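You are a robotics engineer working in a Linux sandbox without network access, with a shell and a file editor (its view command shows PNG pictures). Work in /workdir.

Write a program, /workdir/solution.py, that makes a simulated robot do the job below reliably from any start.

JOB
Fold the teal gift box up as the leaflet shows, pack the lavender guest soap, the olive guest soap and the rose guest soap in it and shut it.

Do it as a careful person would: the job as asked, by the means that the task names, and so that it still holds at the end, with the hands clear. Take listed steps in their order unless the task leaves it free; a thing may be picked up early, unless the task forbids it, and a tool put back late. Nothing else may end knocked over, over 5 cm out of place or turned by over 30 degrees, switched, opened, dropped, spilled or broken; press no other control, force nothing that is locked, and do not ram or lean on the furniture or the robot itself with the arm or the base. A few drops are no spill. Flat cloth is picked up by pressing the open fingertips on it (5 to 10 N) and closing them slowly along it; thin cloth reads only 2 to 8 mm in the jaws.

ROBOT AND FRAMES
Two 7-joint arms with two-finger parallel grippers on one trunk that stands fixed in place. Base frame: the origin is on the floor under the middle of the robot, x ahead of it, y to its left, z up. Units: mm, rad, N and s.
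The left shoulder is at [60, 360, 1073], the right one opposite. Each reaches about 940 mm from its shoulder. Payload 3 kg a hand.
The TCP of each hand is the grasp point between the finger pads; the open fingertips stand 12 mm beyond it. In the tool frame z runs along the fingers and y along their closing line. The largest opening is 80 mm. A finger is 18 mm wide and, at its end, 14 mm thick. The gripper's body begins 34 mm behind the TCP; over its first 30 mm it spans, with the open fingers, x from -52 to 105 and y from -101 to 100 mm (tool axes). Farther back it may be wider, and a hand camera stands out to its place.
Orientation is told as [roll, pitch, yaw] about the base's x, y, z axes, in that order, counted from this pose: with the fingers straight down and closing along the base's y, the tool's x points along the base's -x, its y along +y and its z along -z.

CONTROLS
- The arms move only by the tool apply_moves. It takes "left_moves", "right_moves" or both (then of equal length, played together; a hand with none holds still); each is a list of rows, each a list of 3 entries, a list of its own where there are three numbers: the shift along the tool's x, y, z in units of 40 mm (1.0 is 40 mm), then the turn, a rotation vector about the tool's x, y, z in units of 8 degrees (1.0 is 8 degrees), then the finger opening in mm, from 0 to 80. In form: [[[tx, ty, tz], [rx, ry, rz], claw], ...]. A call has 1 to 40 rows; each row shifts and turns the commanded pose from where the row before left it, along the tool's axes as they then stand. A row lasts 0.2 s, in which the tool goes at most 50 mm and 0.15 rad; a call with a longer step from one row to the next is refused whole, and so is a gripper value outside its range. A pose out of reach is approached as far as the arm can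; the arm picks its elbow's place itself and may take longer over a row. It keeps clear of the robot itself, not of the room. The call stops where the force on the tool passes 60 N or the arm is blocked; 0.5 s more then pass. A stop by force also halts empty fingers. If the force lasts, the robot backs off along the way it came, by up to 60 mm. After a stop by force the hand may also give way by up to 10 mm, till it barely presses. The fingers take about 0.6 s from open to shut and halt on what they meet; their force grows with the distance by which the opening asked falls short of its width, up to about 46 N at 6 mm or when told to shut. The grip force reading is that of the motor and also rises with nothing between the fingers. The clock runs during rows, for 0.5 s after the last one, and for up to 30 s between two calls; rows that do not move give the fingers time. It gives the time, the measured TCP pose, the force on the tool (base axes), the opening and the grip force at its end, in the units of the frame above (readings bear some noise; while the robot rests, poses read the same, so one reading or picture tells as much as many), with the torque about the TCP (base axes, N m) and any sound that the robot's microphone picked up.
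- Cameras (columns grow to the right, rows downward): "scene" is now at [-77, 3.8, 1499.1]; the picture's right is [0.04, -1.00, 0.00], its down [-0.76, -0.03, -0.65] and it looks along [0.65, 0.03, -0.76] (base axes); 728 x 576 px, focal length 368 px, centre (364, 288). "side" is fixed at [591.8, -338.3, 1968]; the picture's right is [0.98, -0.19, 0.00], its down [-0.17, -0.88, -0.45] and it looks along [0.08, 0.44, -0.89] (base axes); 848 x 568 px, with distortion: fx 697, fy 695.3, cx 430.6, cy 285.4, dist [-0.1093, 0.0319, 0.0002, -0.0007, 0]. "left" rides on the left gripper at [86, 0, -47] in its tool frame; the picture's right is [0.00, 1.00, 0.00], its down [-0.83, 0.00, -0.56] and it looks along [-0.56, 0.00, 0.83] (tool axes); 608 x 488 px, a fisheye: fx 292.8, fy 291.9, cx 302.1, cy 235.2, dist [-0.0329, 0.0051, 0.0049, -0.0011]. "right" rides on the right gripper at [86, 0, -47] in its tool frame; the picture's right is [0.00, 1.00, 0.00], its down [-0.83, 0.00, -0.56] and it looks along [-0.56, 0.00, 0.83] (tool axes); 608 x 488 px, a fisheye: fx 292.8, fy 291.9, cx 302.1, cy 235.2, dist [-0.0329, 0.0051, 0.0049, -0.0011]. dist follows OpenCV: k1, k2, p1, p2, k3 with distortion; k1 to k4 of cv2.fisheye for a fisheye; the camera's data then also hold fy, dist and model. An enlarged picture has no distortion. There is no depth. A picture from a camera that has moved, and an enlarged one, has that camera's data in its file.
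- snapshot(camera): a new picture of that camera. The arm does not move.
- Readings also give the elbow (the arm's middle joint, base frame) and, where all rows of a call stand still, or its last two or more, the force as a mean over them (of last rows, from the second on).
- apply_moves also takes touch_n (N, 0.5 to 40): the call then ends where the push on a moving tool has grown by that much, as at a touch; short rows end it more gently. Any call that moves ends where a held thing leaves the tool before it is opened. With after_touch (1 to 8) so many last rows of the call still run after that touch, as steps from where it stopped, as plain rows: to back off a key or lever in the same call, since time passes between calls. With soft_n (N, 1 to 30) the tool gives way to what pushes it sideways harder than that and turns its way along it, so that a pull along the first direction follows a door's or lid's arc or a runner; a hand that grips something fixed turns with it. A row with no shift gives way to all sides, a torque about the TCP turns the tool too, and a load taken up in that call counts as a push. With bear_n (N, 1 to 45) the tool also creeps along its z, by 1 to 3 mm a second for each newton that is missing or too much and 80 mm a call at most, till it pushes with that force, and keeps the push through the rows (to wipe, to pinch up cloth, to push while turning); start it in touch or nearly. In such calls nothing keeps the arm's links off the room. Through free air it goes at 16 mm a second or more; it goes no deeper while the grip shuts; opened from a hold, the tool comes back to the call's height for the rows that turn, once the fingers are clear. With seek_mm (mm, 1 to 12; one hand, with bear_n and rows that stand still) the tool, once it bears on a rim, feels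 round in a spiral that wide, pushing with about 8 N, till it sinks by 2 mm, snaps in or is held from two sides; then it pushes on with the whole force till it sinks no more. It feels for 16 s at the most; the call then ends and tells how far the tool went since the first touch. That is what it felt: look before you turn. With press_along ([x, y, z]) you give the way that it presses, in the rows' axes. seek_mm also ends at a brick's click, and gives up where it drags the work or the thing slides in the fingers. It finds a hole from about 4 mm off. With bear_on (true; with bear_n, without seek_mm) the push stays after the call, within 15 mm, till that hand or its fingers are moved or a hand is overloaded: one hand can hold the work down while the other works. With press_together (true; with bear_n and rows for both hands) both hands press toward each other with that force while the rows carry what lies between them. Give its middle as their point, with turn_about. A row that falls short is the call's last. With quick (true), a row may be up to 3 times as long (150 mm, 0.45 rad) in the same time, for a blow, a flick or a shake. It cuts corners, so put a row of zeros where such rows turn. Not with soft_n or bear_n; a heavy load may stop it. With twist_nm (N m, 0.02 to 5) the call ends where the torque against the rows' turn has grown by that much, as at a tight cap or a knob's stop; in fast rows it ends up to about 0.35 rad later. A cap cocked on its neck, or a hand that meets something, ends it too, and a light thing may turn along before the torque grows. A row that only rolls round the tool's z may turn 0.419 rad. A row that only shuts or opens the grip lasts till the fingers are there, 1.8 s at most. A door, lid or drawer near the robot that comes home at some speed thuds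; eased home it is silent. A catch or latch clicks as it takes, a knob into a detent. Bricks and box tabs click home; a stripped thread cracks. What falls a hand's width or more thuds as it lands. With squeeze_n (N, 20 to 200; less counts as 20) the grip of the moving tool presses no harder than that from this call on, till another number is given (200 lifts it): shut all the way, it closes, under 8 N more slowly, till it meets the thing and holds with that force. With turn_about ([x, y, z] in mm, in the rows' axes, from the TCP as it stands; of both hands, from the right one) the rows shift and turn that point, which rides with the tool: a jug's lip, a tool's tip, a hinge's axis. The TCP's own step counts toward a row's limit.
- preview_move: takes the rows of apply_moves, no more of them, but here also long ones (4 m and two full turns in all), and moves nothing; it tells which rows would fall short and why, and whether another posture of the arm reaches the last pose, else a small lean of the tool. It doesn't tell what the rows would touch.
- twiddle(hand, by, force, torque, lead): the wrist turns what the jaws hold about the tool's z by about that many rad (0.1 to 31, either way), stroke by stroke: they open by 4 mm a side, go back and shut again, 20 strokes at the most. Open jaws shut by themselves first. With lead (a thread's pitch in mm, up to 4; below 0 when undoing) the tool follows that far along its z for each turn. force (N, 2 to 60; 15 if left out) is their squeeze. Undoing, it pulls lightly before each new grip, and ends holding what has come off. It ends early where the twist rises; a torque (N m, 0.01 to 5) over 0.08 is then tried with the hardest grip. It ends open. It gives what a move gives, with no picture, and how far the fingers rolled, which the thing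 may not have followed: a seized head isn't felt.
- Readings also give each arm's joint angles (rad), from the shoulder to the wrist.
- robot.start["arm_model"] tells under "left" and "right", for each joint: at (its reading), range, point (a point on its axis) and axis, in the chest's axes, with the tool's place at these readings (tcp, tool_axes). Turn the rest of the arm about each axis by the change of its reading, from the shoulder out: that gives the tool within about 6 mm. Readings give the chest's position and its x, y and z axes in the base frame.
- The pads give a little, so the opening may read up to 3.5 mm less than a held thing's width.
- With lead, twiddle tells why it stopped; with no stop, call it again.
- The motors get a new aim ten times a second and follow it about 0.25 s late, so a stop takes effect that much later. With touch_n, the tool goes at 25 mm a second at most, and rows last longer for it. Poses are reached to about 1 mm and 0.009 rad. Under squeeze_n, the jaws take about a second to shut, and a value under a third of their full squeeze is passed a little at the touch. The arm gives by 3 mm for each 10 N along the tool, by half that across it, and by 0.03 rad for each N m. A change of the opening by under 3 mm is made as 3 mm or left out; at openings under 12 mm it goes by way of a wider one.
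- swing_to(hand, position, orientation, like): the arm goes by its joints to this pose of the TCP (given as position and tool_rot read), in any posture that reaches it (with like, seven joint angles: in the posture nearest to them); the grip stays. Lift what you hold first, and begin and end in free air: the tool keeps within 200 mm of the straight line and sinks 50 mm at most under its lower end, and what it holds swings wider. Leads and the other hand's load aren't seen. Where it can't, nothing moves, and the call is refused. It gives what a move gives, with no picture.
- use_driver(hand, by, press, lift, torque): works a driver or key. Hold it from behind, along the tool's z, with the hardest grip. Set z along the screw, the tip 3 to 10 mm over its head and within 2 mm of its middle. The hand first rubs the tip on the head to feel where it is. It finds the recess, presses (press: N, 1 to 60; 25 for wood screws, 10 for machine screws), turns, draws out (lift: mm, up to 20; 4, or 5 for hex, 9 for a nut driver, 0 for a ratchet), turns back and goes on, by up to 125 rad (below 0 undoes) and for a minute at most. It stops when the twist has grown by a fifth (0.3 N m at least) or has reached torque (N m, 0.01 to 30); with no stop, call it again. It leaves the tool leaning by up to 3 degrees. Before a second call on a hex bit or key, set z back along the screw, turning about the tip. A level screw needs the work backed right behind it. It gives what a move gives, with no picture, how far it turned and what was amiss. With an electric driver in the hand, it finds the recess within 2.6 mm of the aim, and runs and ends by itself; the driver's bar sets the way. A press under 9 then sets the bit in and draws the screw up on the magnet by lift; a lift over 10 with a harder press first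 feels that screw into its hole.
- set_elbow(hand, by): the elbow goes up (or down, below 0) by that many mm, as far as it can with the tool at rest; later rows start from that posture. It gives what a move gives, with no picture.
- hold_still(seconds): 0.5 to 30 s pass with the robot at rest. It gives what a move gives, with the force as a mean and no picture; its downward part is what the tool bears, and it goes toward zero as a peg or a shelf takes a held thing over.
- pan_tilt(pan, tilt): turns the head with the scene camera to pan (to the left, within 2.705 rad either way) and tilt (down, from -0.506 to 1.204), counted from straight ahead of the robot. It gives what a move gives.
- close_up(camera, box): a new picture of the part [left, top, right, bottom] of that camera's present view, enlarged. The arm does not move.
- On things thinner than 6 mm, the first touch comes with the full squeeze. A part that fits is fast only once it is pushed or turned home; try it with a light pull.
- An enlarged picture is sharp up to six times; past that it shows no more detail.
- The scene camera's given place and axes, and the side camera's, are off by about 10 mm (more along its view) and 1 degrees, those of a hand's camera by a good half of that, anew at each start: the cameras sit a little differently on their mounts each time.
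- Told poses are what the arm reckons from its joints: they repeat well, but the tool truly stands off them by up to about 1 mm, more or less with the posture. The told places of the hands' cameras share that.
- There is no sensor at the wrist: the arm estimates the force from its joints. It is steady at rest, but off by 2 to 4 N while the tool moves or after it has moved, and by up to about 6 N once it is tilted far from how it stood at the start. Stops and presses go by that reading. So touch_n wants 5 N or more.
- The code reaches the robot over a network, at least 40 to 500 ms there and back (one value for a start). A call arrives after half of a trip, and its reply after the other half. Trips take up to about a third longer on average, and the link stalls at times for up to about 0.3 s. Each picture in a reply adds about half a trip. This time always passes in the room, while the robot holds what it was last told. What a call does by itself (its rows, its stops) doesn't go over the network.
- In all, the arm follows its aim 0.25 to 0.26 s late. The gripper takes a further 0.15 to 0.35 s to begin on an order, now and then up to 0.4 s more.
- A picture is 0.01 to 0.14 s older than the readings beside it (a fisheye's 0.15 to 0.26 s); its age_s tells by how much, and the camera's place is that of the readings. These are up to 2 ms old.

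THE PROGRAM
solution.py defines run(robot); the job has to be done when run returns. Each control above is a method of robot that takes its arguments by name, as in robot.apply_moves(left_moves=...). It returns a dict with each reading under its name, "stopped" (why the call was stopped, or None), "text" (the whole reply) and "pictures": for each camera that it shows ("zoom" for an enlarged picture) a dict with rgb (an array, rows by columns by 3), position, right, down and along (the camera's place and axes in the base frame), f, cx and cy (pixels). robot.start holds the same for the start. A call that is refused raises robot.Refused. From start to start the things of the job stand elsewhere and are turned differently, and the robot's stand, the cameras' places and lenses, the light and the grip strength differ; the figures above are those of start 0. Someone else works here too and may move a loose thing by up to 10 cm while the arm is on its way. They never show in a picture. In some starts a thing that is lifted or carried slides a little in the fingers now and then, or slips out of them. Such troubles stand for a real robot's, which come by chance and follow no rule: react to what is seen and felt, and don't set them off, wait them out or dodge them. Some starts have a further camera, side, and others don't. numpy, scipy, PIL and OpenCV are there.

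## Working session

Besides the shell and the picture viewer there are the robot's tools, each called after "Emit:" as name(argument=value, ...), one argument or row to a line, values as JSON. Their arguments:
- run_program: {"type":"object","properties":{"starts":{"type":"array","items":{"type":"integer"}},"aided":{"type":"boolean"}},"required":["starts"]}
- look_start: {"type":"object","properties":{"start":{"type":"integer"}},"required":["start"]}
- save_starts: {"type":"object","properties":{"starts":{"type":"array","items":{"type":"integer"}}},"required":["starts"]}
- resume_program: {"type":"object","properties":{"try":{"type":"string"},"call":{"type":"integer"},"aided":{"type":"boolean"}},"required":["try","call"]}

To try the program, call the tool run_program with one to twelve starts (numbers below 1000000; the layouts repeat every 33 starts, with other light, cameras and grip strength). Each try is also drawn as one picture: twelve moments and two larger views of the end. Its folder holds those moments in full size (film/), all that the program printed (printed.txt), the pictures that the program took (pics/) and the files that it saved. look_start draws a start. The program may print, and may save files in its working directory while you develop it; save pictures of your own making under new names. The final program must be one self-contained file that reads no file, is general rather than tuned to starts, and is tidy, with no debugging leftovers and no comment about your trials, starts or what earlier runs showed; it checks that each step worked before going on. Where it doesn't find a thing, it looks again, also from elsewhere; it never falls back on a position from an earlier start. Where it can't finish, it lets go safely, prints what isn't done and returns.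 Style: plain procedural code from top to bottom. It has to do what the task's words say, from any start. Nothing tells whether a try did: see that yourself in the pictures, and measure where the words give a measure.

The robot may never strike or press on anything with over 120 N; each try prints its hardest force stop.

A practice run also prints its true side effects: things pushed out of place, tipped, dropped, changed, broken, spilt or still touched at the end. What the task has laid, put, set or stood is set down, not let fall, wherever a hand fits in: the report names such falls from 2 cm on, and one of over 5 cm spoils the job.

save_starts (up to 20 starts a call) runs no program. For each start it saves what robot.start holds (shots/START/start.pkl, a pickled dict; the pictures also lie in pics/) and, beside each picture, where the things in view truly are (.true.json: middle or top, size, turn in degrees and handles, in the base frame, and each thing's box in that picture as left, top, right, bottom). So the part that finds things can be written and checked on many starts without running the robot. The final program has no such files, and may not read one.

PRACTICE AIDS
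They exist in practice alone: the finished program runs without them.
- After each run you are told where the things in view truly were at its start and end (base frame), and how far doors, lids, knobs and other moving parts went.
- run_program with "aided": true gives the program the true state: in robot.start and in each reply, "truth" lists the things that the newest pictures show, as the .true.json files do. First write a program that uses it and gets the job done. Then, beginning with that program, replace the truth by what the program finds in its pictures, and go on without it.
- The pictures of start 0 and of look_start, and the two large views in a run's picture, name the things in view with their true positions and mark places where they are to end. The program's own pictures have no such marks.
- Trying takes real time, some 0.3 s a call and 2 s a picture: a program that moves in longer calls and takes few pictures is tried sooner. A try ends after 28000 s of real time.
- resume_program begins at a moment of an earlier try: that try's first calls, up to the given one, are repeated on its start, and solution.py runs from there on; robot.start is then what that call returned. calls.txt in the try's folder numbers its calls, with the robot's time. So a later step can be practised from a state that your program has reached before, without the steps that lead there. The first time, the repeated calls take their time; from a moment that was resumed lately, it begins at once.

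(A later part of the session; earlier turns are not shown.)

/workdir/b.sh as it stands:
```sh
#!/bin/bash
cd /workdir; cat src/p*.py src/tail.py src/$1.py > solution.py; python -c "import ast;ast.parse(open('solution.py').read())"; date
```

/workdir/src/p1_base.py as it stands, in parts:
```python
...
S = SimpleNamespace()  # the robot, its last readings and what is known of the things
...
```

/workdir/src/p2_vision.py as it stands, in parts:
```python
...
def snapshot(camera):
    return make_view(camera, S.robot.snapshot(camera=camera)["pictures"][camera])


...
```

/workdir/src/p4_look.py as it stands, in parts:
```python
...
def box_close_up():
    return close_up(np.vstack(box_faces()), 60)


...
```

Emit:
run_program(
  starts=[694,701],
  aided=true,
)

```text
start 694: the program ran to its end; ended at 129 s after 75 calls; force stops 0; side effects: none; picture: runs/076_start694/film.png
truly, at the start (base frame, mm): teal gift box middle [531.0, 290.0, 748.0], turned -78.0 degrees; lavender guest soap middle [476.0, -48.0, 767.0], turned -125.0 degrees; teal gift box inside top [532.0, 291.0, 749.0], turned -78.0 degrees; olive guest soap middle [533.0, -92.0, 767.0], turned -128.0 degrees; rose guest soap middle [589.0, -136.0, 767.0], turned -131.0 degrees; soap drying board middle [533.0, -92.0, 751.0], turned -128.0 degrees; teal gift box left side middle [505.0, 408.0, 748.0], turned to 0.0 degrees (shut 90.0, open 0.0); teal gift box front wall middle [447.0, 272.0, 748.0], turned to -0.0 degrees (shut 90.0, open 0.0); teal gift box left front ear middle [419.0, 389.0, 748.0], turned to -0.0 degrees (shut 90.0, open 0.0); teal gift box wall top middle [420.0, 266.0, 748.0], turned to -0.0 degrees (shut 90.0, open 0.0); teal gift box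 inner wall middle [394.0, 260.0, 748.0], turned to -0.0 degrees (shut 90.0, open 0.0); teal gift box back wall middle [614.0, 309.0, 748.0], turned to -0.0 degrees (shut 90.0, open 0.0); teal gift box left back ear middle [588.0, 426.0, 748.0], turned to 0.0 degrees (shut 90.0, open 0.0); teal gift box right side middle [556.0, 172.0, 748.0], turned to 0.0 degrees (shut 90.0, open 0.0); teal gift box right front ear middle [471.0, 154.0, 748.0], turned to -0.0 degrees (shut 90.0, open 0.0); hand towel middle [634.0, -366.0, 1179.0], its own corners [[516.0, -393.0, 1051.0], [751.0, -354.0, 1053.0], [745.0, -332.0, 1061.0], [517.0, -382.0, 1062.0]], 6% lying open
truly, at the end (base frame, mm): teal gift box middle [500.0, 276.0, 748.0], turned -80.0 degrees; lavender guest soap middle [476.0, -48.0, 767.0], turned -125.0 degrees; teal gift box inside top [502.0, 276.0, 749.0], turned -80.0 degrees; olive guest soap middle [533.0, -92.0, 767.0], turned -128.0 degrees; rose guest soap middle [589.0, -136.0, 767.0], turned -131.0 degrees; teal gift box right side middle [521.0, 157.0, 748.0], turned to -0.0 degrees (shut 90.0, open 0.0); teal gift box front wall middle [416.0, 261.0, 748.0], turned to -0.0 degrees (shut 90.0, open 0.0); teal gift box right front ear middle [435.0, 142.0, 748.0], turned to 0.0 degrees (shut 90.0, open 0.0); teal gift box wall top middle [389.0, 257.0, 748.0], turned to 0.0 degrees (shut 90.0, open 0.0); teal gift box back wall middle [585.0, 291.0, 748.0], turned to -0.0 degrees (shut 90.0, open 0.0); teal gift box right back ear middle [605.0, 172.0, 748.0], turned to 0.0 degrees (shut 90.0, open 0.0); teal gift box inner wall middle [362.0, 252.0, 748.0], turned to 0.0 degrees (shut 90.0, open 0.0); teal gift box left side middle [480.0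, 395.0, 748.0], turned to -0.0 degrees (shut 90.0, open 0.0); teal gift box right lid wing middle [686.0, 197.0, 748.0], turned to 0.0 degrees (shut 90.0, open 0.0); teal gift box lid middle [664.0, 305.0, 748.0], turned to 0.0 degrees (shut 90.0, open 0.0); teal gift box left front ear middle [394.0, 380.0, 748.0], turned to 0.0 degrees (shut 90.0, open 0.0)
truly, parts that move: teal gift box left side turns from 90 (shut) to 0 (open) degrees: 0 at the start, 0 to 0 on the way, -0 at the end; teal gift box front wall turns from 90 (shut) to 0 (open) degrees: -0 at the start, -0 to -0 on the way, -0 at the end; teal gift box left front ear turns from 90 (shut) to 0 (open) degrees: -0 at the start, -0 to -0 on the way, 0 at the end; teal gift box wall top turns from 90 (shut) to 0 (open) degrees: -0 at the start, -0 to -0 on the way, 0 at the end; teal gift box inner wall turns from 90 (shut) to 0 (open) degrees: -0 at the start, -0 to -0 on the way, 0 at the end; teal gift box back wall turns from 90 (shut) to 0 (open) degrees: -0 at the start, -0 to -0 on the way, -0 at the end; teal gift box left back ear turns from 90 (shut) to 0 (open) degrees: 0 at the start, 0 to 0 on the way, 0 at the end; teal gift box right side turns from 90 (shut) to 0 (open) degrees: 0 at the start, 0 to 0 on the way, -0 at the end
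The box is folded, packed and shut.

start 701: the program ran to its end; ended at 228 s after 125 calls; force stops 0; side effects: none; picture: runs/076_start701/film.png
truly, at the start (base frame, mm): teal gift box middle [684.0, 201.0, 751.0], turned -4.0 degrees; lavender guest soap middle [682.0, -241.0, 770.0], turned -3.0 degrees; teal gift box inside top [684.0, 203.0, 752.0], turned -4.0 degrees; olive guest soap middle [689.0, -169.0, 770.0], turned -6.0 degrees; rose guest soap middle [696.0, -97.0, 770.0], turned -9.0 degrees; teal gift box left side middle [563.0, 210.0, 751.0], turned to 0.0 degrees (shut 90.0, open 0.0); teal gift box left front ear middle [557.0, 123.0, 751.0], turned to -0.0 degrees (shut 90.0, open 0.0); teal gift box left back ear middle [570.0, 295.0, 751.0], turned to 0.0 degrees (shut 90.0, open 0.0); teal gift box front wall middle [677.0, 116.0, 751.0], turned to -0.0 degrees (shut 90.0, open 0.0); teal gift box back wall middle [690.0, 287.0, 751.0], turned to -0.0 degrees (shut 90.0, open 0.0); soap drying board middle [689.0, -169.0, 754.0], turned -6.0 degrees; teal gift box wall top middle [675.0, 89.0, 751.0], turned to -0.0 degrees (shut 90.0, open 0.0); teal gift box inner wall middle [673.0, 62.0, 751.0], turned to -0.0 degrees (shut 90.0, open 0.0); teal gift box left lid wing middle [587.0, 378.0, 751.0], turned to 0.0 degrees (shut 90.0, open 0.0); teal gift box lid middle [696.0, 367.0, 751.0], turned to -0.0 degrees (shut 90.0, open 0.0); teal gift box right side middle [804.0, 192.0, 751.0], turned to 0.0 degrees (shut 90.0, open 0.0)
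truly, at the end (base frame, mm): teal gift box middle [610.0, 197.0, 751.0], turned -90.0 degrees; lavender guest soap middle [682.0, -241.0, 770.0], turned -3.0 degrees; teal gift box inside top [611.0, 197.0, 752.0], turned -90.0 degrees; olive guest soap middle [689.0, -169.0, 770.0], turned -6.0 degrees; rose guest soap middle [696.0, -97.0, 770.0], turned -9.0 degrees; teal gift box right side middle [609.0, 76.0, 751.0], turned to -0.0 degrees (shut 90.0, open 0.0); teal gift box front wall middle [524.0, 198.0, 751.0], turned to -0.0 degrees (shut 90.0, open 0.0); teal gift box right front ear middle [522.0, 77.0, 751.0], turned to 0.0 degrees (shut 90.0, open 0.0); teal gift box wall top middle [497.0, 198.0, 751.0], turned to -0.1 degrees (shut 90.0, open 0.0); teal gift box back wall middle [696.0, 196.0, 751.0], turned to 0.0 degrees (shut 90.0, open 0.0); teal gift box right back ear middle [694.0, 76.0, 751.0], turned to 0.0 degrees (shut 90.0, open 0.0); teal gift box inner wall middle [470.0, 198.0, 751.0], turned to -0.0 degrees (shut 90.0, open 0.0); teal gift box left side middle [611.0, 318.0, 751.0], turned to 0.0 degrees (shut 90.0, open 0.0); teal gift box lid middle [776.0, 196.0, 751.0], turned to 0.0 degrees (shut 90.0, open 0.0); teal gift box right lid wing middle [778.0, 86.0, 751.0], turned to 0.0 degrees (shut 90.0, open 0.0); teal gift box left front ear middle [523.0, 318.0, 751.0], turned to 0.0 degrees (shut 90.0, open 0.0)
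truly, parts that move: teal gift box left side turns from 90 (shut) to 0 (open) degrees: 0 at the start, 0 to 0 on the way, 0 at the end; teal gift box left front ear turns from 90 (shut) to 0 (open) degrees: -0 at the start, -0 to -0 on the way, 0 at the end; teal gift box left back ear turns from 90 (shut) to 0 (open) degrees: 0 at the start, 0 to 0 on the way, 0 at the end; teal gift box front wall turns from 90 (shut) to 0 (open) degrees: -0 at the start, -0 to -0 on the way, -0 at the end; teal gift box back wall turns from 90 (shut) to 0 (open) degrees: -0 at the start, -0 to -0 on the way, 0 at the end; teal gift box wall top turns from 90 (shut) to 0 (open) degrees: -0 at the start, -0.1 to -0 on the way, -0.1 at the end; teal gift box inner wall turns from 90 (shut) to 0 (open) degrees: -0 at the start, -0 to -0 on the way, -0 at the end; teal gift box left lid wing turns from 90 (shut) to 0 (open) degrees: 0 at the start, 0 to 0 on the way, -0 at the end
The box is folded, packed and shut.
```

```bash
cd /workdir && for s in 694 701; do grep '## push\|## look\|PRINT\|SHORT\|STOP' runs/076_start$s/log.txt | cut -c1-150; done; grep -A12 '## push.* 16) ' runs/076_start701/log.txt | cut -c1-170
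```

```text
## push ('left', (142.5, 78), 180, 200, 110, 0) expect [476.4 386.3 -82.7]
## look 1.00/1.00 53 t82 [483. 387. -83.] err [-0.6 -0.9  0.  -0.1] 
## push ('left', (-144.4, 35), 0, 0, 110, 0) expect [499.8 276.7 -80. ]
## look 1.00/1.00 64 t106 [500. 275. -80.] err [-0.2 -1.   0.  -0. ] 
## PRINT The box is folded, packed and shut.
## push ('left', (144.4, -35), 180, 200, 110, 16) expect [608.9 198.9 -23.6]
## look 1.00/1.00 48 t72 [612. 213. -20.] err [ 0.8  0.2 -0.1  0.3] 
## push ('left', (-132, 183), 0, 20, 75, 0) expect [632.8 214.6 -33.4]
## look 1.00/1.00 59 t92 [636. 203. -31.] err [ 0.9  0.2 -0.1 -0. ] 
## push ('left', (142.5, -80), 180, 200, 75, 0) expect [596.7 219.7 -44.6]
## look 1.00/1.00 70 t115 [597. 226. -43.] err [ 1.3  0.5 -0.1  0.4] 
## push ('left', (-132, 183), 0, 0, 110, 0) expect [621.6 194.2 -61.8]
## look 1.00/1.00 81 t138 [618. 188. -61.] err [ 1.3  0.9 -0.1  0.4] 
## push ('left', (142.5, -80), 180, 200, 75, 0) expect [592.4 221.6 -74.2]
## look 1.00/1.00 92 t161 [597. 228. -72.] err [ 0.8  0.7 -0.1 -0.1] 
## push ('right', (-53, -165), 90, 110, 25, 0) expect [606.4 238.4 -76.1]
## look 1.00/1.00 103 t182 [611. 235. -75.] err [ 0.8  0.9 -0.1 -0.3] 
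## push ('left', (-132, 183), 0, 0, 110, 0) expect [614.3 195.4 -94.4]
## look 1.00/1.00 114 t209 [611. 198. -90.] err [ 0.9  0.7 -0.1 -0.2] 
## PRINT The box is folded, packed and shut.
## push ('left', (144.4, -35), 180, 200, 110, 16) expect [608.9 198.9 -23.6]
38 t51 k/push_blank/push_blank/come_down/travel L [-146.4  138.3  219.3] F [0 2 1] g0.0
39 t53 _blank/push_blank/come_down/travel/swing swing left [-0.4  1.   0.9  1.4 -1.   0.9  0.7]
40 t55 k/push_blank/push_blank/come_down/travel L [167.1 -34.5  10.8] F [1 1 2] g0.0
41 t58 ce_blank/push_blank/push_blank/come_down L [166.6 -34.4   3.6] F [1 1 4] g0.0 touch
42 t58 ce_blank/push_blank/push_blank/come_down L [166.7 -35.5   3.8] F [1 2 3] g0.0
43 t64 place_blank/push_blank/push_blank L [ 57.2 -92.5   4.1] F [3 1 3] g0.0 box=(611,213,751,-20,0)
44 t65 place_blank/push_blank/push_blank L [159.  -36.3   7.2] F [1 2 2] g0.0
45 t67 lace_blank/look/look/match_box/park/rise L [159.4 -36.  120.2] F [1 3 3] g0.0
46 t70 ace_blank/look/look/match_box/park/swing swing left [-1.6  0.9  1.8  2.4 -1.   1.2  0.8]
47 t72 ce_blank/look/look/match_box/park/travel L [-349.8  155.5  299.8] F [0 4 1] g0.0
48 t72 ook/look/match_box/box_close_up/close_up
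## look 1.00/1.00 48 t72 [612. 213. -20.] err [ 0.8  0.2 -0.1  0.3] 
```

```bash
cd /workdir && cat src/p2_vision.py
```

```text
# ---------------------------------------------------------------- seeing

TEAL_RATIO = 1.42  # the box's green and blue are over this many times its red


def make_view(camera, picture):
    pose = frame(picture["position"])
    pose[:3, :3] = np.column_stack([picture["right"], picture["down"], picture["along"]])
    rgb = cv2.GaussianBlur(picture["rgb"].astype(np.float32), (0, 0), 0.8)
    return SimpleNamespace(camera=camera, pose=pose, rgb=rgb, fisheye=picture.get("dist"),
                           focal=np.array([picture["f"], picture.get("fy", picture["f"])]),
                           centre=np.array([picture["cx"], picture["cy"]]) - 0.5)


def snapshot(camera):
    return make_view(camera, S.robot.snapshot(camera=camera)["pictures"][camera])


def close_up(points, margin):
    """An enlarged view from the scene camera round these points."""
    pixels = project(S.scene, points)
    margin = margin / scale(S.scene, points).mean()
    size = S.scene.rgb.shape[1::-1]
    box = np.clip([pixels.min(0) - margin, pixels.max(0) + margin], 0, size).astype(int)
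    return make_view("scene", S.robot.close_up(camera="scene", box=box.ravel().tolist())["pictures"]["zoom"])


def camera_pose(view):
    mount = S.mount[view.camera]
    return view.pose @ frame(mount[:3], mount[3:])


def project(view, points):
    local = carried(np.linalg.inv(camera_pose(view)), points)
    across, depth = local[..., :2], local[..., 2:]
    if view.fisheye is None:
        return view.centre + view.focal * across / np.maximum(depth, 1)
    radius = length(across)[..., None] + 1e-9
    angle = np.arctan2(radius, depth)
    return view.centre + view.focal * across / radius * angle * np.polyval([*view.fisheye[::-1], 1], angle ** 2)


def seen_at(view, pixel, z):
    """The point at this height that a pixel shows."""
    across = (pixel - view.centre) / view.focal
    if view.fisheye is not None:
        angles = np.linspace(0, 1.5, 100)
        angle = np.interp(length(across), angles * np.polyval([*view.fisheye[::-1], 1], angles ** 2), angles)
        across = across * np.tan(angle) / (length(across) + 1e-9)
    eye = camera_pose(view)
    ray = eye[:3, :3] @ [*across, 1]
    return eye[:3, 3] + ray * (eye[2, 3] - z) / max(-ray[2], 0.05)


def scale(view, points):
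    """The mm that a pixel spans at these points."""
    return length(points - view.pose[:3, 3]) / view.focal[0]


def sample(image, pixels, outside=np.nan):
    pixels = pixels.astype(np.float32)
    return cv2.remap(image, pixels[..., 0], pixels[..., 1], cv2.INTER_LINEAR, borderValue=(outside,) * 3)


def tealness(rgb, ratio=TEAL_RATIO):
    """Above zero where the colour is the box's."""
    return rgb @ np.array([-ratio, 0.5, 0.5], np.float32)


def silhouette(view, faces):
    mask = np.zeros(view.rgb.shape[:2], np.float32)
    corners = np.round(project(view, np.vstack(faces)) * 8).astype(np.int32)
    for outline in np.split(corners, np.cumsum([len(face) for face in faces])[:-1]):
        cv2.fillPoly(mask, [outline], 1, shift=3)
    return mask


def in_sight(view, faces):
    """Whether a face, or each of several, is turned to the camera."""
    normals = np.cross(faces, np.roll(faces, -1, -2)).sum(-2)
    return (normals * (view.pose[:3, 3] - faces[..., 0, :])).sum(-1) > 0


def rim_faces(top, bottom):
    """The faces that join a top face to a bottom face."""
    return np.stack([np.roll(bottom[::-1], 1, 0), bottom[::-1], top, np.roll(top, 1, 0)], 1)


def middle_of(block):
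    return np.array([block[key] for key in "xyz"])


def block_faces(block):
    """The faces of a soap or of the shut box, the top one first."""
    pose = frame(middle_of(block), block["yaw"] * UP)
    half = np.array(block["size"]) / 2 - 0.7  # its edges are rounded
    ring = np.array([(1, -1, 0), (1, 1, 0), (-1, 1, 0), (-1, -1, 0)])
    top, bottom = carried(pose, (ring + UP) * half), carried(pose, (ring[::-1] - UP) * half)
    return [top, bottom, *rim_faces(top, bottom)]


def match_outline(view, field, shape, reach):
    """Pairs points on a shape's outline with the nearest places where the field falls through zero.

    Gives a function that tells how far each pair is apart, and the share of the outline that was found.
    """
    faces = shape()
    corners = np.vstack(faces)
    blends, first = [], 0
    for face in faces:
        if in_sight(view, face):
            for k in range(len(face)):
                a, b = first + k, first + (k + 1) % len(face)
                count = int(length(corners[a] - corners[b]) / 4)
                blends += [(a, b, (j + 0.5) / count) for j in range(count)]
        first += len(face)
    a, b, part = (np.array(column) for column in zip(*blends))
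    points = corners[a] + (corners[b] - corners[a]) * part[:, None]
    pixels, size = project(view, points), scale(view, points)
    along = project(view, points + (corners[b] - corners[a]) / 100) - pixels
    outward = along[:, ::-1] * [-1, 1] / length(along)[:, None]

    def across(image, offsets):
        return sample(image, pixels[:, None] + (outward / size[:, None])[:, None] * offsets[:, None])

    on_outline = across(silhouette(view, faces), np.array([2.5, 6.0])).max(1) < 0.5
    if shape is box_faces:  # the card's cut edges are brown, and hide the outline where they lie before it
        rims = np.vstack([rim_faces(*pair) for pair in zip(faces[::2], faces[1::2])])
        on_outline &= across(silhouette(view, rims[in_sight(view, rims)]), np.array([-1.0, -3.0])).max(1) < 0.5
    offsets = np.linspace(-reach, reach, 41)
    profile = across(field, offsets)
    falls = (profile[:, :-1] > 0) & (profile[:, 1:] <= 0)
    found = np.flatnonzero(on_outline & falls.any(1))
    if len(found) == 0:
        return lambda: np.zeros(0), 0.0
    nearest = np.where(falls, abs(offsets[:-1]), np.inf).argmin(1)[found]
    # The edge itself lies at the middle of the field's fall.
    nearby = np.linspace(-4, 4, 17) * size[found, None] + offsets[nearest, None]
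    profile = sample(field, pixels[found, None] + (outward / size[:, None])[found, None] * nearby[..., None], 0)
    fall = np.maximum(-np.diff(profile), 1e-3) ** 2
    seen = (fall * (nearby[:, 1:] + nearby[:, :-1]) / 2).sum(1) / fall.sum(1)

    def misses():
        now = np.vstack(shape())
        moved = project(view, now[a] + (now[b] - now[a]) * part[:, None]) - pixels
        return ((moved * outward).sum(1) * size)[found] - seen

    return misses, len(found) / max(1, on_outline.sum())


def adjust(unknowns, measures, tolerance):
    """Changes the unknowns, each (holder, key, spread), till the measures are least, heeding no outliers."""
    guess = np.array([holder[key] for holder, key, _ in unknowns], float)
    stiffness = np.array([spread ** -2.0 for _, _, spread in unknowns])

    def misses(values):
        for (holder, key, _), value in zip(unknowns, values):
            holder[key] = value
        return np.concatenate([measure() for measure in measures])

    values = guess
    miss = misses(values)
    slopes = np.array([(misses(values + nudge) - miss) / 0.05 for nudge in 0.05 * np.eye(len(guess))])
    for _ in range(4):
        weighted = slopes / (1 + (miss / tolerance) ** 2)
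        values = values - np.linalg.solve(weighted @ slopes.T + np.diag(stiffness),
                                          weighted @ miss + stiffness * (values - guess))
        miss = misses(values)


def fit(view, field, shape, unknowns, reach):
    """Fits a shape to a view, and gives the share of its outline that then agrees with the picture."""
    for width in np.geomspace(reach, 3, 7):
        adjust(unknowns, [match_outline(view, field, shape, width)[0]], width / 3)
    return match_outline(view, field, shape, 2.5)[1]


def best_of(trials):
    return max(trials, key=lambda trial: trial[0])


def place_unknowns(thing):
    return [(thing, "x", 50), (thing, "y", 50), (thing, "yaw", 20)]


def overlap(view, faces, patch):
    mask = silhouette(view, faces) > 0
    return (mask & patch).sum() / max(1, (mask | patch).sum())


def search_box(view, know_height):
    """Lays the box, as it is folded now, on the teal patch of a view that is most like it."""
    teal = cv2.morphologyEx((tealness(view.rgb) > 0).astype(np.uint8), cv2.MORPH_CLOSE, np.ones((3, 3)))
    cv2.fillPoly(teal, cv2.findContours(teal, cv2.RETR_EXTERNAL, cv2.CHAIN_APPROX_SIMPLE)[0], 1)
    _, labels, stats, centres = cv2.connectedComponentsWithStats(teal)
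    before, eye = dict(S.box), view.pose[2, 3]
    best = (0, before)
    for label in 1 + np.argsort(-stats[1:, cv2.CC_STAT_AREA])[:3]:
        if length(seen_at(view, centres[label], before["z"])[:2]) > 1200:
            continue
        for yaw in range(-180, 180, 8):
            S.box.update(zip("xy", seen_at(view, centres[label], before["z"])), z=before["z"], yaw=yaw)
            for _ in range(3):
                drawn = cv2.moments(silhouette(view, box_faces()), True)
                if drawn["m00"] == 0:
                    break
                middle = seen_at(view, np.array([drawn["m10"], drawn["m01"]]) / drawn["m00"], S.box["z"])
                if not know_height:
                    too_large = np.sqrt(drawn["m00"] / stats[label, cv2.CC_STAT_AREA])
                    S.box["z"] = eye - np.clip((eye - S.box["z"]) * too_large, 450, 1100)
                for key, change in zip("xy", seen_at(view, centres[label], S.box["z"]) - middle):
                    S.box[key] += change
            best = best_of([best, (overlap(view, box_faces(), labels == label), dict(S.box))])
    S.box.update(best[1] if best[0] > 0.7 else before)
    return best[0] > 0.7
```

```bash
cd /workdir && cat > src/m3.py <<'E'
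_mv=move
def move(hand,*w,**o):
    if o=={'step':4,'touch_n':10}:
        vs=[snapshot(hand),box_close_up()]
        _pickle.dump(([SimpleNamespace(**{**vars(v),'rgb':v.rgb.astype(np.uint8)}) for v in vs],dict(S.box),S.mount),open(f'over{S.robot.n:03d}.pkl','wb'))
    return _mv(hand,*w,**o)
E
./b.sh m3
```

```text
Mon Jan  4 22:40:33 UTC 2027
```

Emit:
run_program(
  starts=[672,673,674,675,676,677,678,679,680,681,682,683],
)

```text
start 672: the program ran to its end; ended at 1114 s after 527 calls; force stops 0; side effects: none; picture: runs/077_start672/film.png
truly, at the start (base frame, mm): teal gift box middle [657.0, 175.0, 745.0], turned 16.0 degrees; lavender guest soap middle [870.0, -111.0, 764.0], turned 108.0 degrees; teal gift box inside top [656.0, 176.0, 747.0], turned 16.0 degrees; olive guest soap middle [801.0, -130.0, 764.0], turned 105.0 degrees; rose guest soap middle [731.0, -148.0, 764.0], turned 102.0 degrees; hand towel middle [653.0, -415.0, 1177.0], its own corners [[532.0, -415.0, 1049.0], [770.0, -429.0, 1051.0], [768.0, -405.0, 1059.0], [535.0, -405.0, 1060.0]], 6% lying open; teal gift box left side middle [540.0, 142.0, 745.0], turned to 0.0 degrees (shut 90.0, open 0.0); teal gift box left back ear middle [518.0, 224.0, 745.0], turned to 0.0 degrees (shut 90.0, open 0.0); teal gift box back wall middle [634.0, 257.0, 745.0], turned to -0.0 degrees (shut 90.0, open 0.0); teal gift box left front ear middle [564.0, 58.0, 745.0], turned to -0.0 degrees (shut 90.0, open 0.0); teal gift box left lid wing middle [506.0, 308.0, 745.0], turned to 0.0 degrees (shut 90.0, open 0.0); teal gift box front wall middle [680.0, 92.0, 745.0], turned to -0.0 degrees (shut 90.0, open 0.0); teal gift box lid middle [612.0, 335.0, 745.0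], turned to -0.0 degrees (shut 90.0, open 0.0); teal gift box wall top middle [687.0, 65.0, 745.0], turned to -0.0 degrees (shut 90.0, open 0.0); teal gift box inner wall middle [694.0, 40.0, 745.0], turned to -0.0 degrees (shut 90.0, open 0.0); teal gift box right side middle [773.0, 207.0, 745.0], turned to 0.0 degrees (shut 90.0, open 0.0)
truly, at the end (base frame, mm): teal gift box middle [602.0, 78.0, 745.0], turned -6.0 degrees; lavender guest soap middle [642.0, 81.0, 757.0], turned -95.0 degrees; teal gift box inside top [602.0, 80.0, 747.0], turned -6.0 degrees; olive guest soap middle [598.0, 85.0, 757.0], turned 83.0 degrees; rose guest soap middle [556.0, 91.0, 757.0], turned 84.0 degrees; hand towel middle [653.0, -415.0, 1177.0], its own corners [[533.0, -415.0, 1048.0], [769.0, -430.0, 1049.0], [768.0, -405.0, 1059.0], [536.0, -402.0, 1060.0]], 6% lying open
truly, parts that move: teal gift box left side turns from 90 (shut) to 0 (open) degrees: 0 at the start, 0 to 132.1 on the way, 89.8 at the end; teal gift box left back ear turns from 90 (shut) to 0 (open) degrees: 0 at the start, 0 to 150.7 on the way, 89.5 at the end; teal gift box back wall turns from 90 (shut) to 0 (open) degrees: -0 at the start, -0.7 to 90.5 on the way, 87.6 at the end; teal gift box left front ear turns from 90 (shut) to 0 (open) degrees: -0 at the start, -0 to 130.9 on the way, 89.6 at the end; teal gift box left lid wing turns from 90 (shut) to 0 (open) degrees: 0 at the start, 0 to 171.3 on the way, 99.7 at the end; teal gift box front wall turns from 90 (shut) to 0 (open) degrees: -0 at the start, -0 to 90.5 on the way, 89.4 at the end; teal gift box lid turns from 90 (shut) to 0 (open) degrees: -0 at the start, -0.4 to 95.5 on the way, 95.5 at the end; teal gift box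 wall top turns from 90 (shut) to 0 (open) degrees: -0 at the start, -1 to 97.7 on the way, 91.1 at the end
The box is folded, packed and shut.

start 673: the program ran to its end; ended at 1055 s after 502 calls; force stops 0; side effects: none; picture: runs/077_start673/film.png
truly, at the start (base frame, mm): teal gift box middle [626.0, 175.0, 743.0], turned -83.0 degrees; lavender guest soap middle [749.0, -143.0, 762.0], turned -19.0 degrees; teal gift box inside top [628.0, 175.0, 744.0], turned -83.0 degrees; olive guest soap middle [776.0, -77.0, 762.0], turned -22.0 degrees; rose guest soap middle [803.0, -10.0, 762.0], turned -25.0 degrees; teal gift box front wall middle [541.0, 165.0, 743.0], turned to -0.0 degrees (shut 90.0, open 0.0); teal gift box wall top middle [514.0, 162.0, 743.0], turned to -0.0 degrees (shut 90.0, open 0.0); teal gift box left front ear middle [525.0, 284.0, 743.0], turned to -0.0 degrees (shut 90.0, open 0.0); teal gift box inner wall middle [487.0, 159.0, 743.0], turned to -0.0 degrees (shut 90.0, open 0.0); teal gift box left side middle [612.0, 295.0, 743.0], turned to 0.0 degrees (shut 90.0, open 0.0); teal gift box back wall middle [711.0, 185.0, 743.0], turned to -0.0 degrees (shut 90.0, open 0.0); teal gift box right front ear middle [554.0, 45.0, 743.0], turned to -0.0 degrees (shut 90.0, open 0.0); teal gift box left back ear middle [697.0, 305.0, 743.0], turned to 0.0 degrees (shut 90.0, open 0.0); teal gift box right side middle [640.0, 55.0, 743.0], turned to 0.0 degrees (shut 90.0, open 0.0); teal gift box right back ear middle [725.0, 65.0, 743.0], turned to 0.0 degrees (shut 90.0, open 0.0); teal gift box lid middle [791.0, 195.0, 743.0], turned to -0.0 degrees (shut 90.0, open 0.0)
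truly, at the end (base frame, mm): teal gift box middle [591.0, 95.0, 743.0], turned 5.0 degrees; lavender guest soap middle [633.0, 105.0, 755.0], turned -85.0 degrees; teal gift box inside top [591.0, 96.0, 744.0], turned 5.0 degrees; olive guest soap middle [591.0, 101.0, 755.0], turned -86.0 degrees; rose guest soap middle [550.0, 101.0, 755.0], turned -87.0 degrees; hand towel middle [724.0, -410.0, 1174.0], its own corners [[604.0, -426.0, 1046.0], [842.0, -408.0, 1048.0], [837.0, -385.0, 1056.0], [606.0, -415.0, 1057.0]], 6% lying open
truly, parts that move: teal gift box front wall turns from 90 (shut) to 0 (open) degrees: -0 at the start, -0 to 95 on the way, 89.4 at the end; teal gift box wall top turns from 90 (shut) to 0 (open) degrees: -0 at the start, -0.9 to 86.1 on the way, 85.8 at the end; teal gift box left front ear turns from 90 (shut) to 0 (open) degrees: -0 at the start, -0 to 127.8 on the way, 89.6 at the end; teal gift box inner wall turns from 90 (shut) to 0 (open) degrees: -0 at the start, -0.6 to 119.9 on the way, 93.3 at the end; teal gift box left side turns from 90 (shut) to 0 (open) degrees: 0 at the start, 0 to 134 on the way, 89.6 at the end; teal gift box back wall turns from 90 (shut) to 0 (open) degrees: -0 at the start, -0.7 to 90.5 on the way, 88 at the end; teal gift box right front ear turns from 90 (shut) to 0 (open) degrees: -0 at the start, -0 to 133.5 on the way, 89.6 at the end; teal gift box left back ear turns from 90 (shut) to 0 (open) degrees: 0 at the start, 0 to 149.9 on the way, 89.4 at the end
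The box is folded, packed and shut.

start 674: the program ran to its end; ended at 968 s after 477 calls; force stops 0; side effects: none; picture: runs/077_start674/film.png
truly, at the start (base frame, mm): teal gift box middle [600.0, -25.0, 742.0], turned -34.0 degrees; lavender guest soap middle [562.0, -360.0, 761.0], turned -68.0 degrees; teal gift box inside top [601.0, -23.0, 744.0], turned -34.0 degrees; olive guest soap middle [630.0, -336.0, 761.0], turned -71.0 degrees; rose guest soap middle [698.0, -313.0, 761.0], turned -74.0 degrees; teal gift box lid middle [692.0, 114.0, 742.0], turned to -0.0 degrees (shut 90.0, open 0.0); teal gift box left lid wing middle [603.0, 177.0, 742.0], turned to 0.0 degrees (shut 90.0, open 0.0); teal gift box back wall middle [648.0, 47.0, 742.0], turned to -0.0 degrees (shut 90.0, open 0.0); teal gift box left back ear middle [547.0, 113.0, 742.0], turned to 0.0 degrees (shut 90.0, open 0.0); soap drying board middle [630.0, -336.0, 746.0], turned -71.0 degrees; teal gift box inner wall middle [523.0, -141.0, 742.0], turned to -0.0 degrees (shut 90.0, open 0.0); teal gift box lid flap middle [735.0, 177.0, 742.0], turned to 0.0 degrees (shut 90.0, open 0.0); teal gift box left side middle [500.0, 42.0, 742.0], turned to 0.0 degrees (shut 90.0, open 0.0); teal gift box wall top middle [538.0, -119.0, 742.0], turned to -0.0 degrees (shut 90.0, open 0.0); teal gift box right lid wing middle [785.0, 55.0, 742.0], turned to 0.0 degrees (shut 90.0, open 0.0); teal gift box right back ear middle [748.0, -20.0, 742.0], turned to 0.0 degrees (shut 90.0, open 0.0)
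truly, at the end (base frame, mm): teal gift box middle [608.0, -36.0, 742.0], turned -6.0 degrees; lavender guest soap middle [648.0, -32.0, 754.0], turned -96.0 degrees; teal gift box inside top [608.0, -35.0, 744.0], turned -6.0 degrees; olive guest soap middle [605.0, -28.0, 754.0], turned -96.0 degrees; rose guest soap middle [564.0, -23.0, 754.0], turned -96.0 degrees; hand towel middle [512.0, -666.0, 1173.0], its own corners [[393.0, -646.0, 1045.0], [626.0, -698.0, 1047.0], [628.0, -675.0, 1055.0], [398.0, -636.0, 1057.0]], 6% lying open; teal gift box left front ear middle [535.0, -88.0, 766.0], turned to 89.6 degrees (shut 90.0, open 0.0); teal gift box wall top middle [603.0, -95.0, 790.0], turned to 90.5 degrees (shut 90.0, open 0.0)
truly, parts that move: teal gift box lid turns from 90 (shut) to 0 (open) degrees: -0 at the start, -0.3 to 95.5 on the way, 95.5 at the end; teal gift box left lid wing turns from 90 (shut) to 0 (open) degrees: 0 at the start, 0 to 170 on the way, 99 at the end; teal gift box back wall turns from 90 (shut) to 0 (open) degrees: -0 at the start, -0.6 to 90.5 on the way, 87.6 at the end; teal gift box left back ear turns from 90 (shut) to 0 (open) degrees: 0 at the start, -0.4 to 150.6 on the way, 89.5 at the end; teal gift box inner wall turns from 90 (shut) to 0 (open) degrees: -0 at the start, -0.2 to 109.2 on the way, 88.6 at the end; teal gift box lid flap turns from 90 (shut) to 0 (open) degrees: 0 at the start, 0 to 113.5 on the way, 84.1 at the end; teal gift box left side turns from 90 (shut) to 0 (open) degrees: 0 at the start, 0 to 134.4 on the way, 89.8 at the end; teal gift box wall top turns from 90 (shut) to 0 (open) degrees: -0 at the start, -0 to 98 on the way, 90.5 at the end
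The box is folded, packed and shut.

start 675: the program ran to its end; ended at 1169 s after 502 calls; force stops 0; side effects: none; picture: runs/077_start675/film.png
truly, at the start (base frame, mm): teal gift box middle [561.0, 67.0, 746.0], turned -127.0 degrees; lavender guest soap middle [518.0, -186.0, 765.0], turned -147.0 degrees; teal gift box inside top [562.0, 66.0, 747.0], turned -127.0 degrees; olive guest soap middle [554.0, -249.0, 765.0], turned -150.0 degrees; rose guest soap middle [590.0, -311.0, 765.0], turned -153.0 degrees; soap drying board middle [554.0, -249.0, 749.0], turned -150.0 degrees; hand towel middle [523.0, -535.0, 1177.0], its own corners [[403.0, -521.0, 1049.0], [638.0, -562.0, 1051.0], [639.0, -539.0, 1059.0], [408.0, -511.0, 1060.0]], 6% lying open; teal gift box front wall middle [493.0, 119.0, 746.0], turned to -0.0 degrees (shut 90.0, open 0.0); teal gift box wall top middle [471.0, 136.0, 746.0], turned to -0.0 degrees (shut 90.0, open 0.0); teal gift box right front ear middle [418.0, 24.0, 746.0], turned to -0.0 degrees (shut 90.0, open 0.0); teal gift box inner wall middle [450.0, 152.0, 746.0], turned to -0.0 degrees (shut 90.0, open 0.0); teal gift box right side middle [488.0, -29.0, 746.0], turned to 0.0 degrees (shut 90.0, open 0.0); teal gift box right lid wing middle [629.0, -123.0, 746.0], turned to 0.0 degrees (shut 90.0, open 0.0); teal gift box back wall middle [629.0, 15.0, 746.0], turned to -0.0 degrees (shut 90.0, open 0.0); teal gift box left front ear middle [565.0, 216.0, 746.0], turned to -0.0 degrees (shut 90.0, open 0.0); teal gift box right back ear middle [555.0, -81.0, 746.0], turned to 0.0 degrees (shut 90.0, open 0.0)
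truly, at the end (base frame, mm): teal gift box middle [628.0, 44.0, 746.0], turned -15.0 degrees; lavender guest soap middle [669.0, 39.0, 758.0], turned 74.0 degrees; teal gift box inside top [629.0, 45.0, 747.0], turned -15.0 degrees; olive guest soap middle [627.0, 54.0, 758.0], turned 73.0 degrees; rose guest soap middle [588.0, 61.0, 758.0], turned 74.0 degrees; hand towel middle [523.0, -535.0, 1177.0], its own corners [[403.0, -521.0, 1049.0], [638.0, -562.0, 1051.0], [639.0, -539.0, 1059.0], [408.0, -511.0, 1060.0]], 6% lying open; soap drying board middle [554.0, -249.0, 749.0], turned -150.0 degrees
truly, parts that move: teal gift box front wall turns from 90 (shut) to 0 (open) degrees: -0 at the start, -0 to 95.1 on the way, 89.4 at the end; teal gift box wall top turns from 90 (shut) to 0 (open) degrees: -0 at the start, -0 to 97.9 on the way, 90.3 at the end; teal gift box right front ear turns from 90 (shut) to 0 (open) degrees: -0 at the start, -0 to 131.1 on the way, 89.6 at the end; teal gift box inner wall turns from 90 (shut) to 0 (open) degrees: -0 at the start, -0 to 110 on the way, 88.8 at the end; teal gift box right side turns from 90 (shut) to 0 (open) degrees: 0 at the start, 0 to 132.5 on the way, 89.8 at the end; teal gift box right lid wing turns from 90 (shut) to 0 (open) degrees: 0 at the start, 0 to 171.5 on the way, 98.2 at the end; teal gift box back wall turns from 90 (shut) to 0 (open) degrees: -0 at the start, -0.7 to 90.5 on the way, 87.6 at the end; teal gift box left front ear turns from 90 (shut) to 0 (open) degrees: -0 at the start, -0 to 133.3 on the way, 89.6 at the end
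fold_wing: the left hand came down on something
The box is folded, packed and shut.

start 676: the program ran to its end; ended at 1408 s after 628 calls; force stops 0; side effects: none; picture: runs/077_start676/film.png
truly, at the start (base frame, mm): teal gift box middle [551.0, 91.0, 745.0], turned 106.0 degrees; lavender guest soap middle [546.0, -267.0, 764.0], turned 70.0 degrees; teal gift box inside top [550.0, 91.0, 746.0], turned 106.0 degrees; olive guest soap middle [480.0, -239.0, 764.0], turned 67.0 degrees; rose guest soap middle [414.0, -211.0, 764.0], turned 64.0 degrees; teal gift box right front ear middle [602.0, 231.0, 745.0], turned to -0.0 degrees (shut 90.0, open 0.0); teal gift box right side middle [518.0, 207.0, 745.0], turned to 0.0 degrees (shut 90.0, open 0.0); teal gift box front wall middle [634.0, 115.0, 745.0], turned to -0.0 degrees (shut 90.0, open 0.0); teal gift box wall top middle [660.0, 123.0, 745.0], turned to 0.0 degrees (shut 90.0, open 0.0); teal gift box inner wall middle [686.0, 130.0, 745.0], turned to 0.0 degrees (shut 90.0, open 0.0); teal gift box right back ear middle [436.0, 184.0, 745.0], turned to 0.0 degrees (shut 90.0, open 0.0); teal gift box back wall middle [469.0, 68.0, 745.0], turned to -0.0 degrees (shut 90.0, open 0.0); soap drying board middle [480.0, -239.0, 748.0], turned 67.0 degrees; hand towel middle [443.0, -577.0, 1176.0], its own corners [[325.0, -554.0, 1048.0], [556.0, -613.0, 1050.0], [559.0, -590.0, 1058.0], [330.0, -544.0, 1059.0]], 6% lying open; teal gift box right lid wing middle [358.0, 150.0, 745.0], turned to 0.0 degrees (shut 90.0, open 0.0); teal gift box left front ear middle [669.0, 0.0, 745.0], turned to -0.0 degrees (shut 90.0, open 0.0)
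truly, at the end (base frame, mm): teal gift box middle [629.0, -13.0, 745.0], turned 1.0 degrees; lavender guest soap middle [670.0, -6.0, 757.0], turned 91.0 degrees; teal gift box inside top [629.0, -12.0, 746.0], turned 1.0 degrees; olive guest soap middle [629.0, -6.0, 757.0], turned 91.0 degrees; rose guest soap middle [587.0, -6.0, 757.0], turned -90.0 degrees; hand towel middle [443.0, -577.0, 1176.0], its own corners [[325.0, -554.0, 1048.0], [556.0, -613.0, 1050.0], [559.0, -590.0, 1058.0], [330.0, -544.0, 1059.0]], 6% lying open; soap drying board middle [480.0, -239.0, 748.0], turned 67.0 degrees
truly, parts that move: teal gift box right front ear turns from 90 (shut) to 0 (open) degrees: -0 at the start, -0.8 to 131.8 on the way, 89.6 at the end; teal gift box right side turns from 90 (shut) to 0 (open) degrees: 0 at the start, 0 to 134.6 on the way, 89.4 at the end; teal gift box front wall turns from 90 (shut) to 0 (open) degrees: -0 at the start, -0 to 95.5 on the way, 89.4 at the end; teal gift box wall top turns from 90 (shut) to 0 (open) degrees: 0 at the start, -0.4 to 85.7 on the way, 85.6 at the end; teal gift box inner wall turns from 90 (shut) to 0 (open) degrees: 0 at the start, -0.4 to 119.1 on the way, 93.6 at the end; teal gift box right back ear turns from 90 (shut) to 0 (open) degrees: 0 at the start, -0.8 to 152.1 on the way, 89.8 at the end; teal gift box back wall turns from 90 (shut) to 0 (open) degrees: -0 at the start, -1.1 to 90.5 on the way, 90.3 at the end; teal gift box right lid wing turns from 90 (shut) to 0 (open) degrees: 0 at the start, 0 to 171.1 on the way, 99.2 at the end
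The box is folded, packed and shut.

start 677: the program ran to its end; ended at 1149 s after 530 calls; force stops 0; side effects: none; picture: runs/077_start677/film.png
truly, at the start (base frame, mm): teal gift box middle [552.0, 159.0, 736.0], turned 18.0 degrees; lavender guest soap middle [504.0, -148.0, 755.0], turned -73.0 degrees; teal gift box inside top [552.0, 161.0, 737.0], turned 18.0 degrees; olive guest soap middle [574.0, -131.0, 755.0], turned -76.0 degrees; rose guest soap middle [644.0, -114.0, 755.0], turned -79.0 degrees; hand towel middle [588.0, -412.0, 1167.0], its own corners [[468.0, -430.0, 1039.0], [706.0, -408.0, 1041.0], [701.0, -386.0, 1049.0], [470.0, -418.0, 1050.0]], 6% lying open; teal gift box right side middle [667.0, 196.0, 736.0], turned to 0.0 degrees (shut 90.0, open 0.0); teal gift box right back ear middle [641.0, 277.0, 736.0], turned to 0.0 degrees (shut 90.0, open 0.0); teal gift box back wall middle [526.0, 241.0, 736.0], turned to -0.0 degrees (shut 90.0, open 0.0); teal gift box right front ear middle [694.0, 112.0, 736.0], turned to -0.0 degrees (shut 90.0, open 0.0); teal gift box right lid wing middle [606.0, 354.0, 736.0], turned to 0.0 degrees (shut 90.0, open 0.0); teal gift box front wall middle [578.0, 78.0, 736.0], turned to -0.0 degrees (shut 90.0, open 0.0); soap drying board middle [574.0, -131.0, 739.0], turned -76.0 degrees; teal gift box lid middle [502.0, 318.0, 736.0], turned to -0.0 degrees (shut 90.0, open 0.0); teal gift box wall top middle [586.0, 51.0, 736.0], turned to -0.0 degrees (shut 90.0, open 0.0); teal gift box inner wall middle [595.0, 26.0, 736.0], turned to -0.0 degrees (shut 90.0, open 0.0)
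truly, at the end (base frame, mm): teal gift box middle [513.0, 130.0, 736.0], turned 8.0 degrees; lavender guest soap middle [553.0, 140.0, 748.0], turned -83.0 degrees; teal gift box inside top [513.0, 131.0, 737.0], turned 8.0 degrees; olive guest soap middle [511.0, 135.0, 748.0], turned -83.0 degrees; rose guest soap middle [471.0, 130.0, 748.0], turned -83.0 degrees; hand towel middle [588.0, -412.0, 1167.0], its own corners [[468.0, -430.0, 1039.0], [706.0, -408.0, 1041.0], [701.0, -386.0, 1049.0], [470.0, -418.0, 1050.0]], 6% lying open; teal gift box left back ear middle [436.0, 178.0, 760.0], turned to 89.5 degrees (shut 90.0, open 0.0); teal gift box back wall middle [505.0, 192.0, 760.0], turned to 87.6 degrees (shut 90.0, open 0.0)
truly, parts that move: teal gift box right side turns from 90 (shut) to 0 (open) degrees: 0 at the start, 0 to 133.1 on the way, 89.8 at the end; teal gift box right back ear turns from 90 (shut) to 0 (open) degrees: 0 at the start, 0 to 152.6 on the way, 89.5 at the end; teal gift box back wall turns from 90 (shut) to 0 (open) degrees: -0 at the start, -0.7 to 90.5 on the way, 87.6 at the end; teal gift box right front ear turns from 90 (shut) to 0 (open) degrees: -0 at the start, -0 to 132.9 on the way, 89.6 at the end; teal gift box right lid wing turns from 90 (shut) to 0 (open) degrees: 0 at the start, 0 to 171.7 on the way, 98.4 at the end; teal gift box front wall turns from 90 (shut) to 0 (open) degrees: -0 at the start, -0 to 92.2 on the way, 89.4 at the end; teal gift box lid turns from 90 (shut) to 0 (open) degrees: -0 at the start, -0.6 to 95.5 on the way, 95.5 at the end; teal gift box wall top turns from 90 (shut) to 0 (open) degrees: -0 at the start, -0 to 98.1 on the way, 90.3 at the end
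The box is folded, packed and shut.

start 678: the program ran to its end; ended at 1238 s after 577 calls; force stops 0; side effects: none; picture: runs/077_start678/film.png
truly, at the start (base frame, mm): teal gift box middle [519.0, 292.0, 750.0], turned -7.0 degrees; lavender guest soap middle [468.0, -38.0, 769.0], turned -84.0 degrees; teal gift box inside top [520.0, 294.0, 751.0], turned -7.0 degrees; olive guest soap middle [540.0, -35.0, 769.0], turned -87.0 degrees; rose guest soap middle [612.0, -31.0, 769.0], turned -90.0 degrees; hand towel middle [693.0, -367.0, 1181.0], its own corners [[577.0, -400.0, 1053.0], [810.0, -348.0, 1055.0], [802.0, -326.0, 1063.0], [577.0, -389.0, 1064.0]], 6% lying open; teal gift box left side middle [400.0, 307.0, 750.0], turned to 0.0 degrees (shut 90.0, open 0.0); teal gift box left back ear middle [410.0, 392.0, 750.0], turned to 0.0 degrees (shut 90.0, open 0.0); teal gift box back wall middle [530.0, 378.0, 750.0], turned to -0.0 degrees (shut 90.0, open 0.0); teal gift box left front ear middle [389.0, 220.0, 750.0], turned to -0.0 degrees (shut 90.0, open 0.0); teal gift box front wall middle [509.0, 207.0, 750.0], turned to -0.0 degrees (shut 90.0, open 0.0); teal gift box left lid wing middle [431.0, 474.0, 750.0], turned to 0.0 degrees (shut 90.0, open 0.0); teal gift box lid middle [540.0, 458.0, 750.0], turned to -0.0 degrees (shut 90.0, open 0.0); teal gift box wall top middle [506.0, 180.0, 750.0], turned to -0.0 degrees (shut 90.0, open 0.0); teal gift box right side middle [639.0, 278.0, 750.0], turned to 0.0 degrees (shut 90.0, open 0.0); teal gift box inner wall middle [502.0, 153.0, 750.0], turned to -0.0 degrees (shut 90.0, open 0.0)
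truly, at the end (base frame, mm): teal gift box middle [459.0, 216.0, 750.0], turned 10.0 degrees; lavender guest soap middle [500.0, 231.0, 762.0], turned -80.0 degrees; teal gift box inside top [459.0, 218.0, 751.0], turned 10.0 degrees; olive guest soap middle [458.0, 223.0, 762.0], turned -81.0 degrees; rose guest soap middle [417.0, 217.0, 762.0], turned -81.0 degrees; teal gift box left back ear middle [381.0, 262.0, 774.0], turned to 89.4 degrees (shut 90.0, open 0.0); teal gift box back wall middle [449.0, 278.0, 774.0], turned to 87.7 degrees (shut 90.0, open 0.0); hand towel middle [693.0, -367.0, 1181.0], its own corners [[577.0, -400.0, 1053.0], [810.0, -348.0, 1055.0], [802.0, -326.0, 1063.0], [577.0, -389.0, 1064.0]], 6% lying open; teal gift box right back ear middle [518.0, 285.0, 774.0], turned to 89.4 degrees (shut 90.0, open 0.0); teal gift box lid middle [458.0, 223.0, 795.0], turned to 95.1 degrees (shut 90.0, open 0.0); teal gift box left lid wing middle [370.0, 206.0, 778.0], turned to 99.5 degrees (shut 90.0, open 0.0); teal gift box left side middle [364.0, 200.0, 774.0], turned to 89.7 degrees (shut 90.0, open 0.0); teal gift box right lid wing middle [547.0, 236.0, 777.0], turned to 98.2 degrees (shut 90.0, open 0.0); teal gift box right side middle [554.0, 232.0, 774.0], turned to 89.7 degrees (shut 90.0, open 0.0); teal gift box wall top middle [469.0, 158.0, 798.0], turned to 86.1 degrees (shut 90.0, open 0.0); teal gift box lid flap middle [468.0, 166.0, 773.0], turned to 84.5 degrees (shut 90.0, open 0.0)
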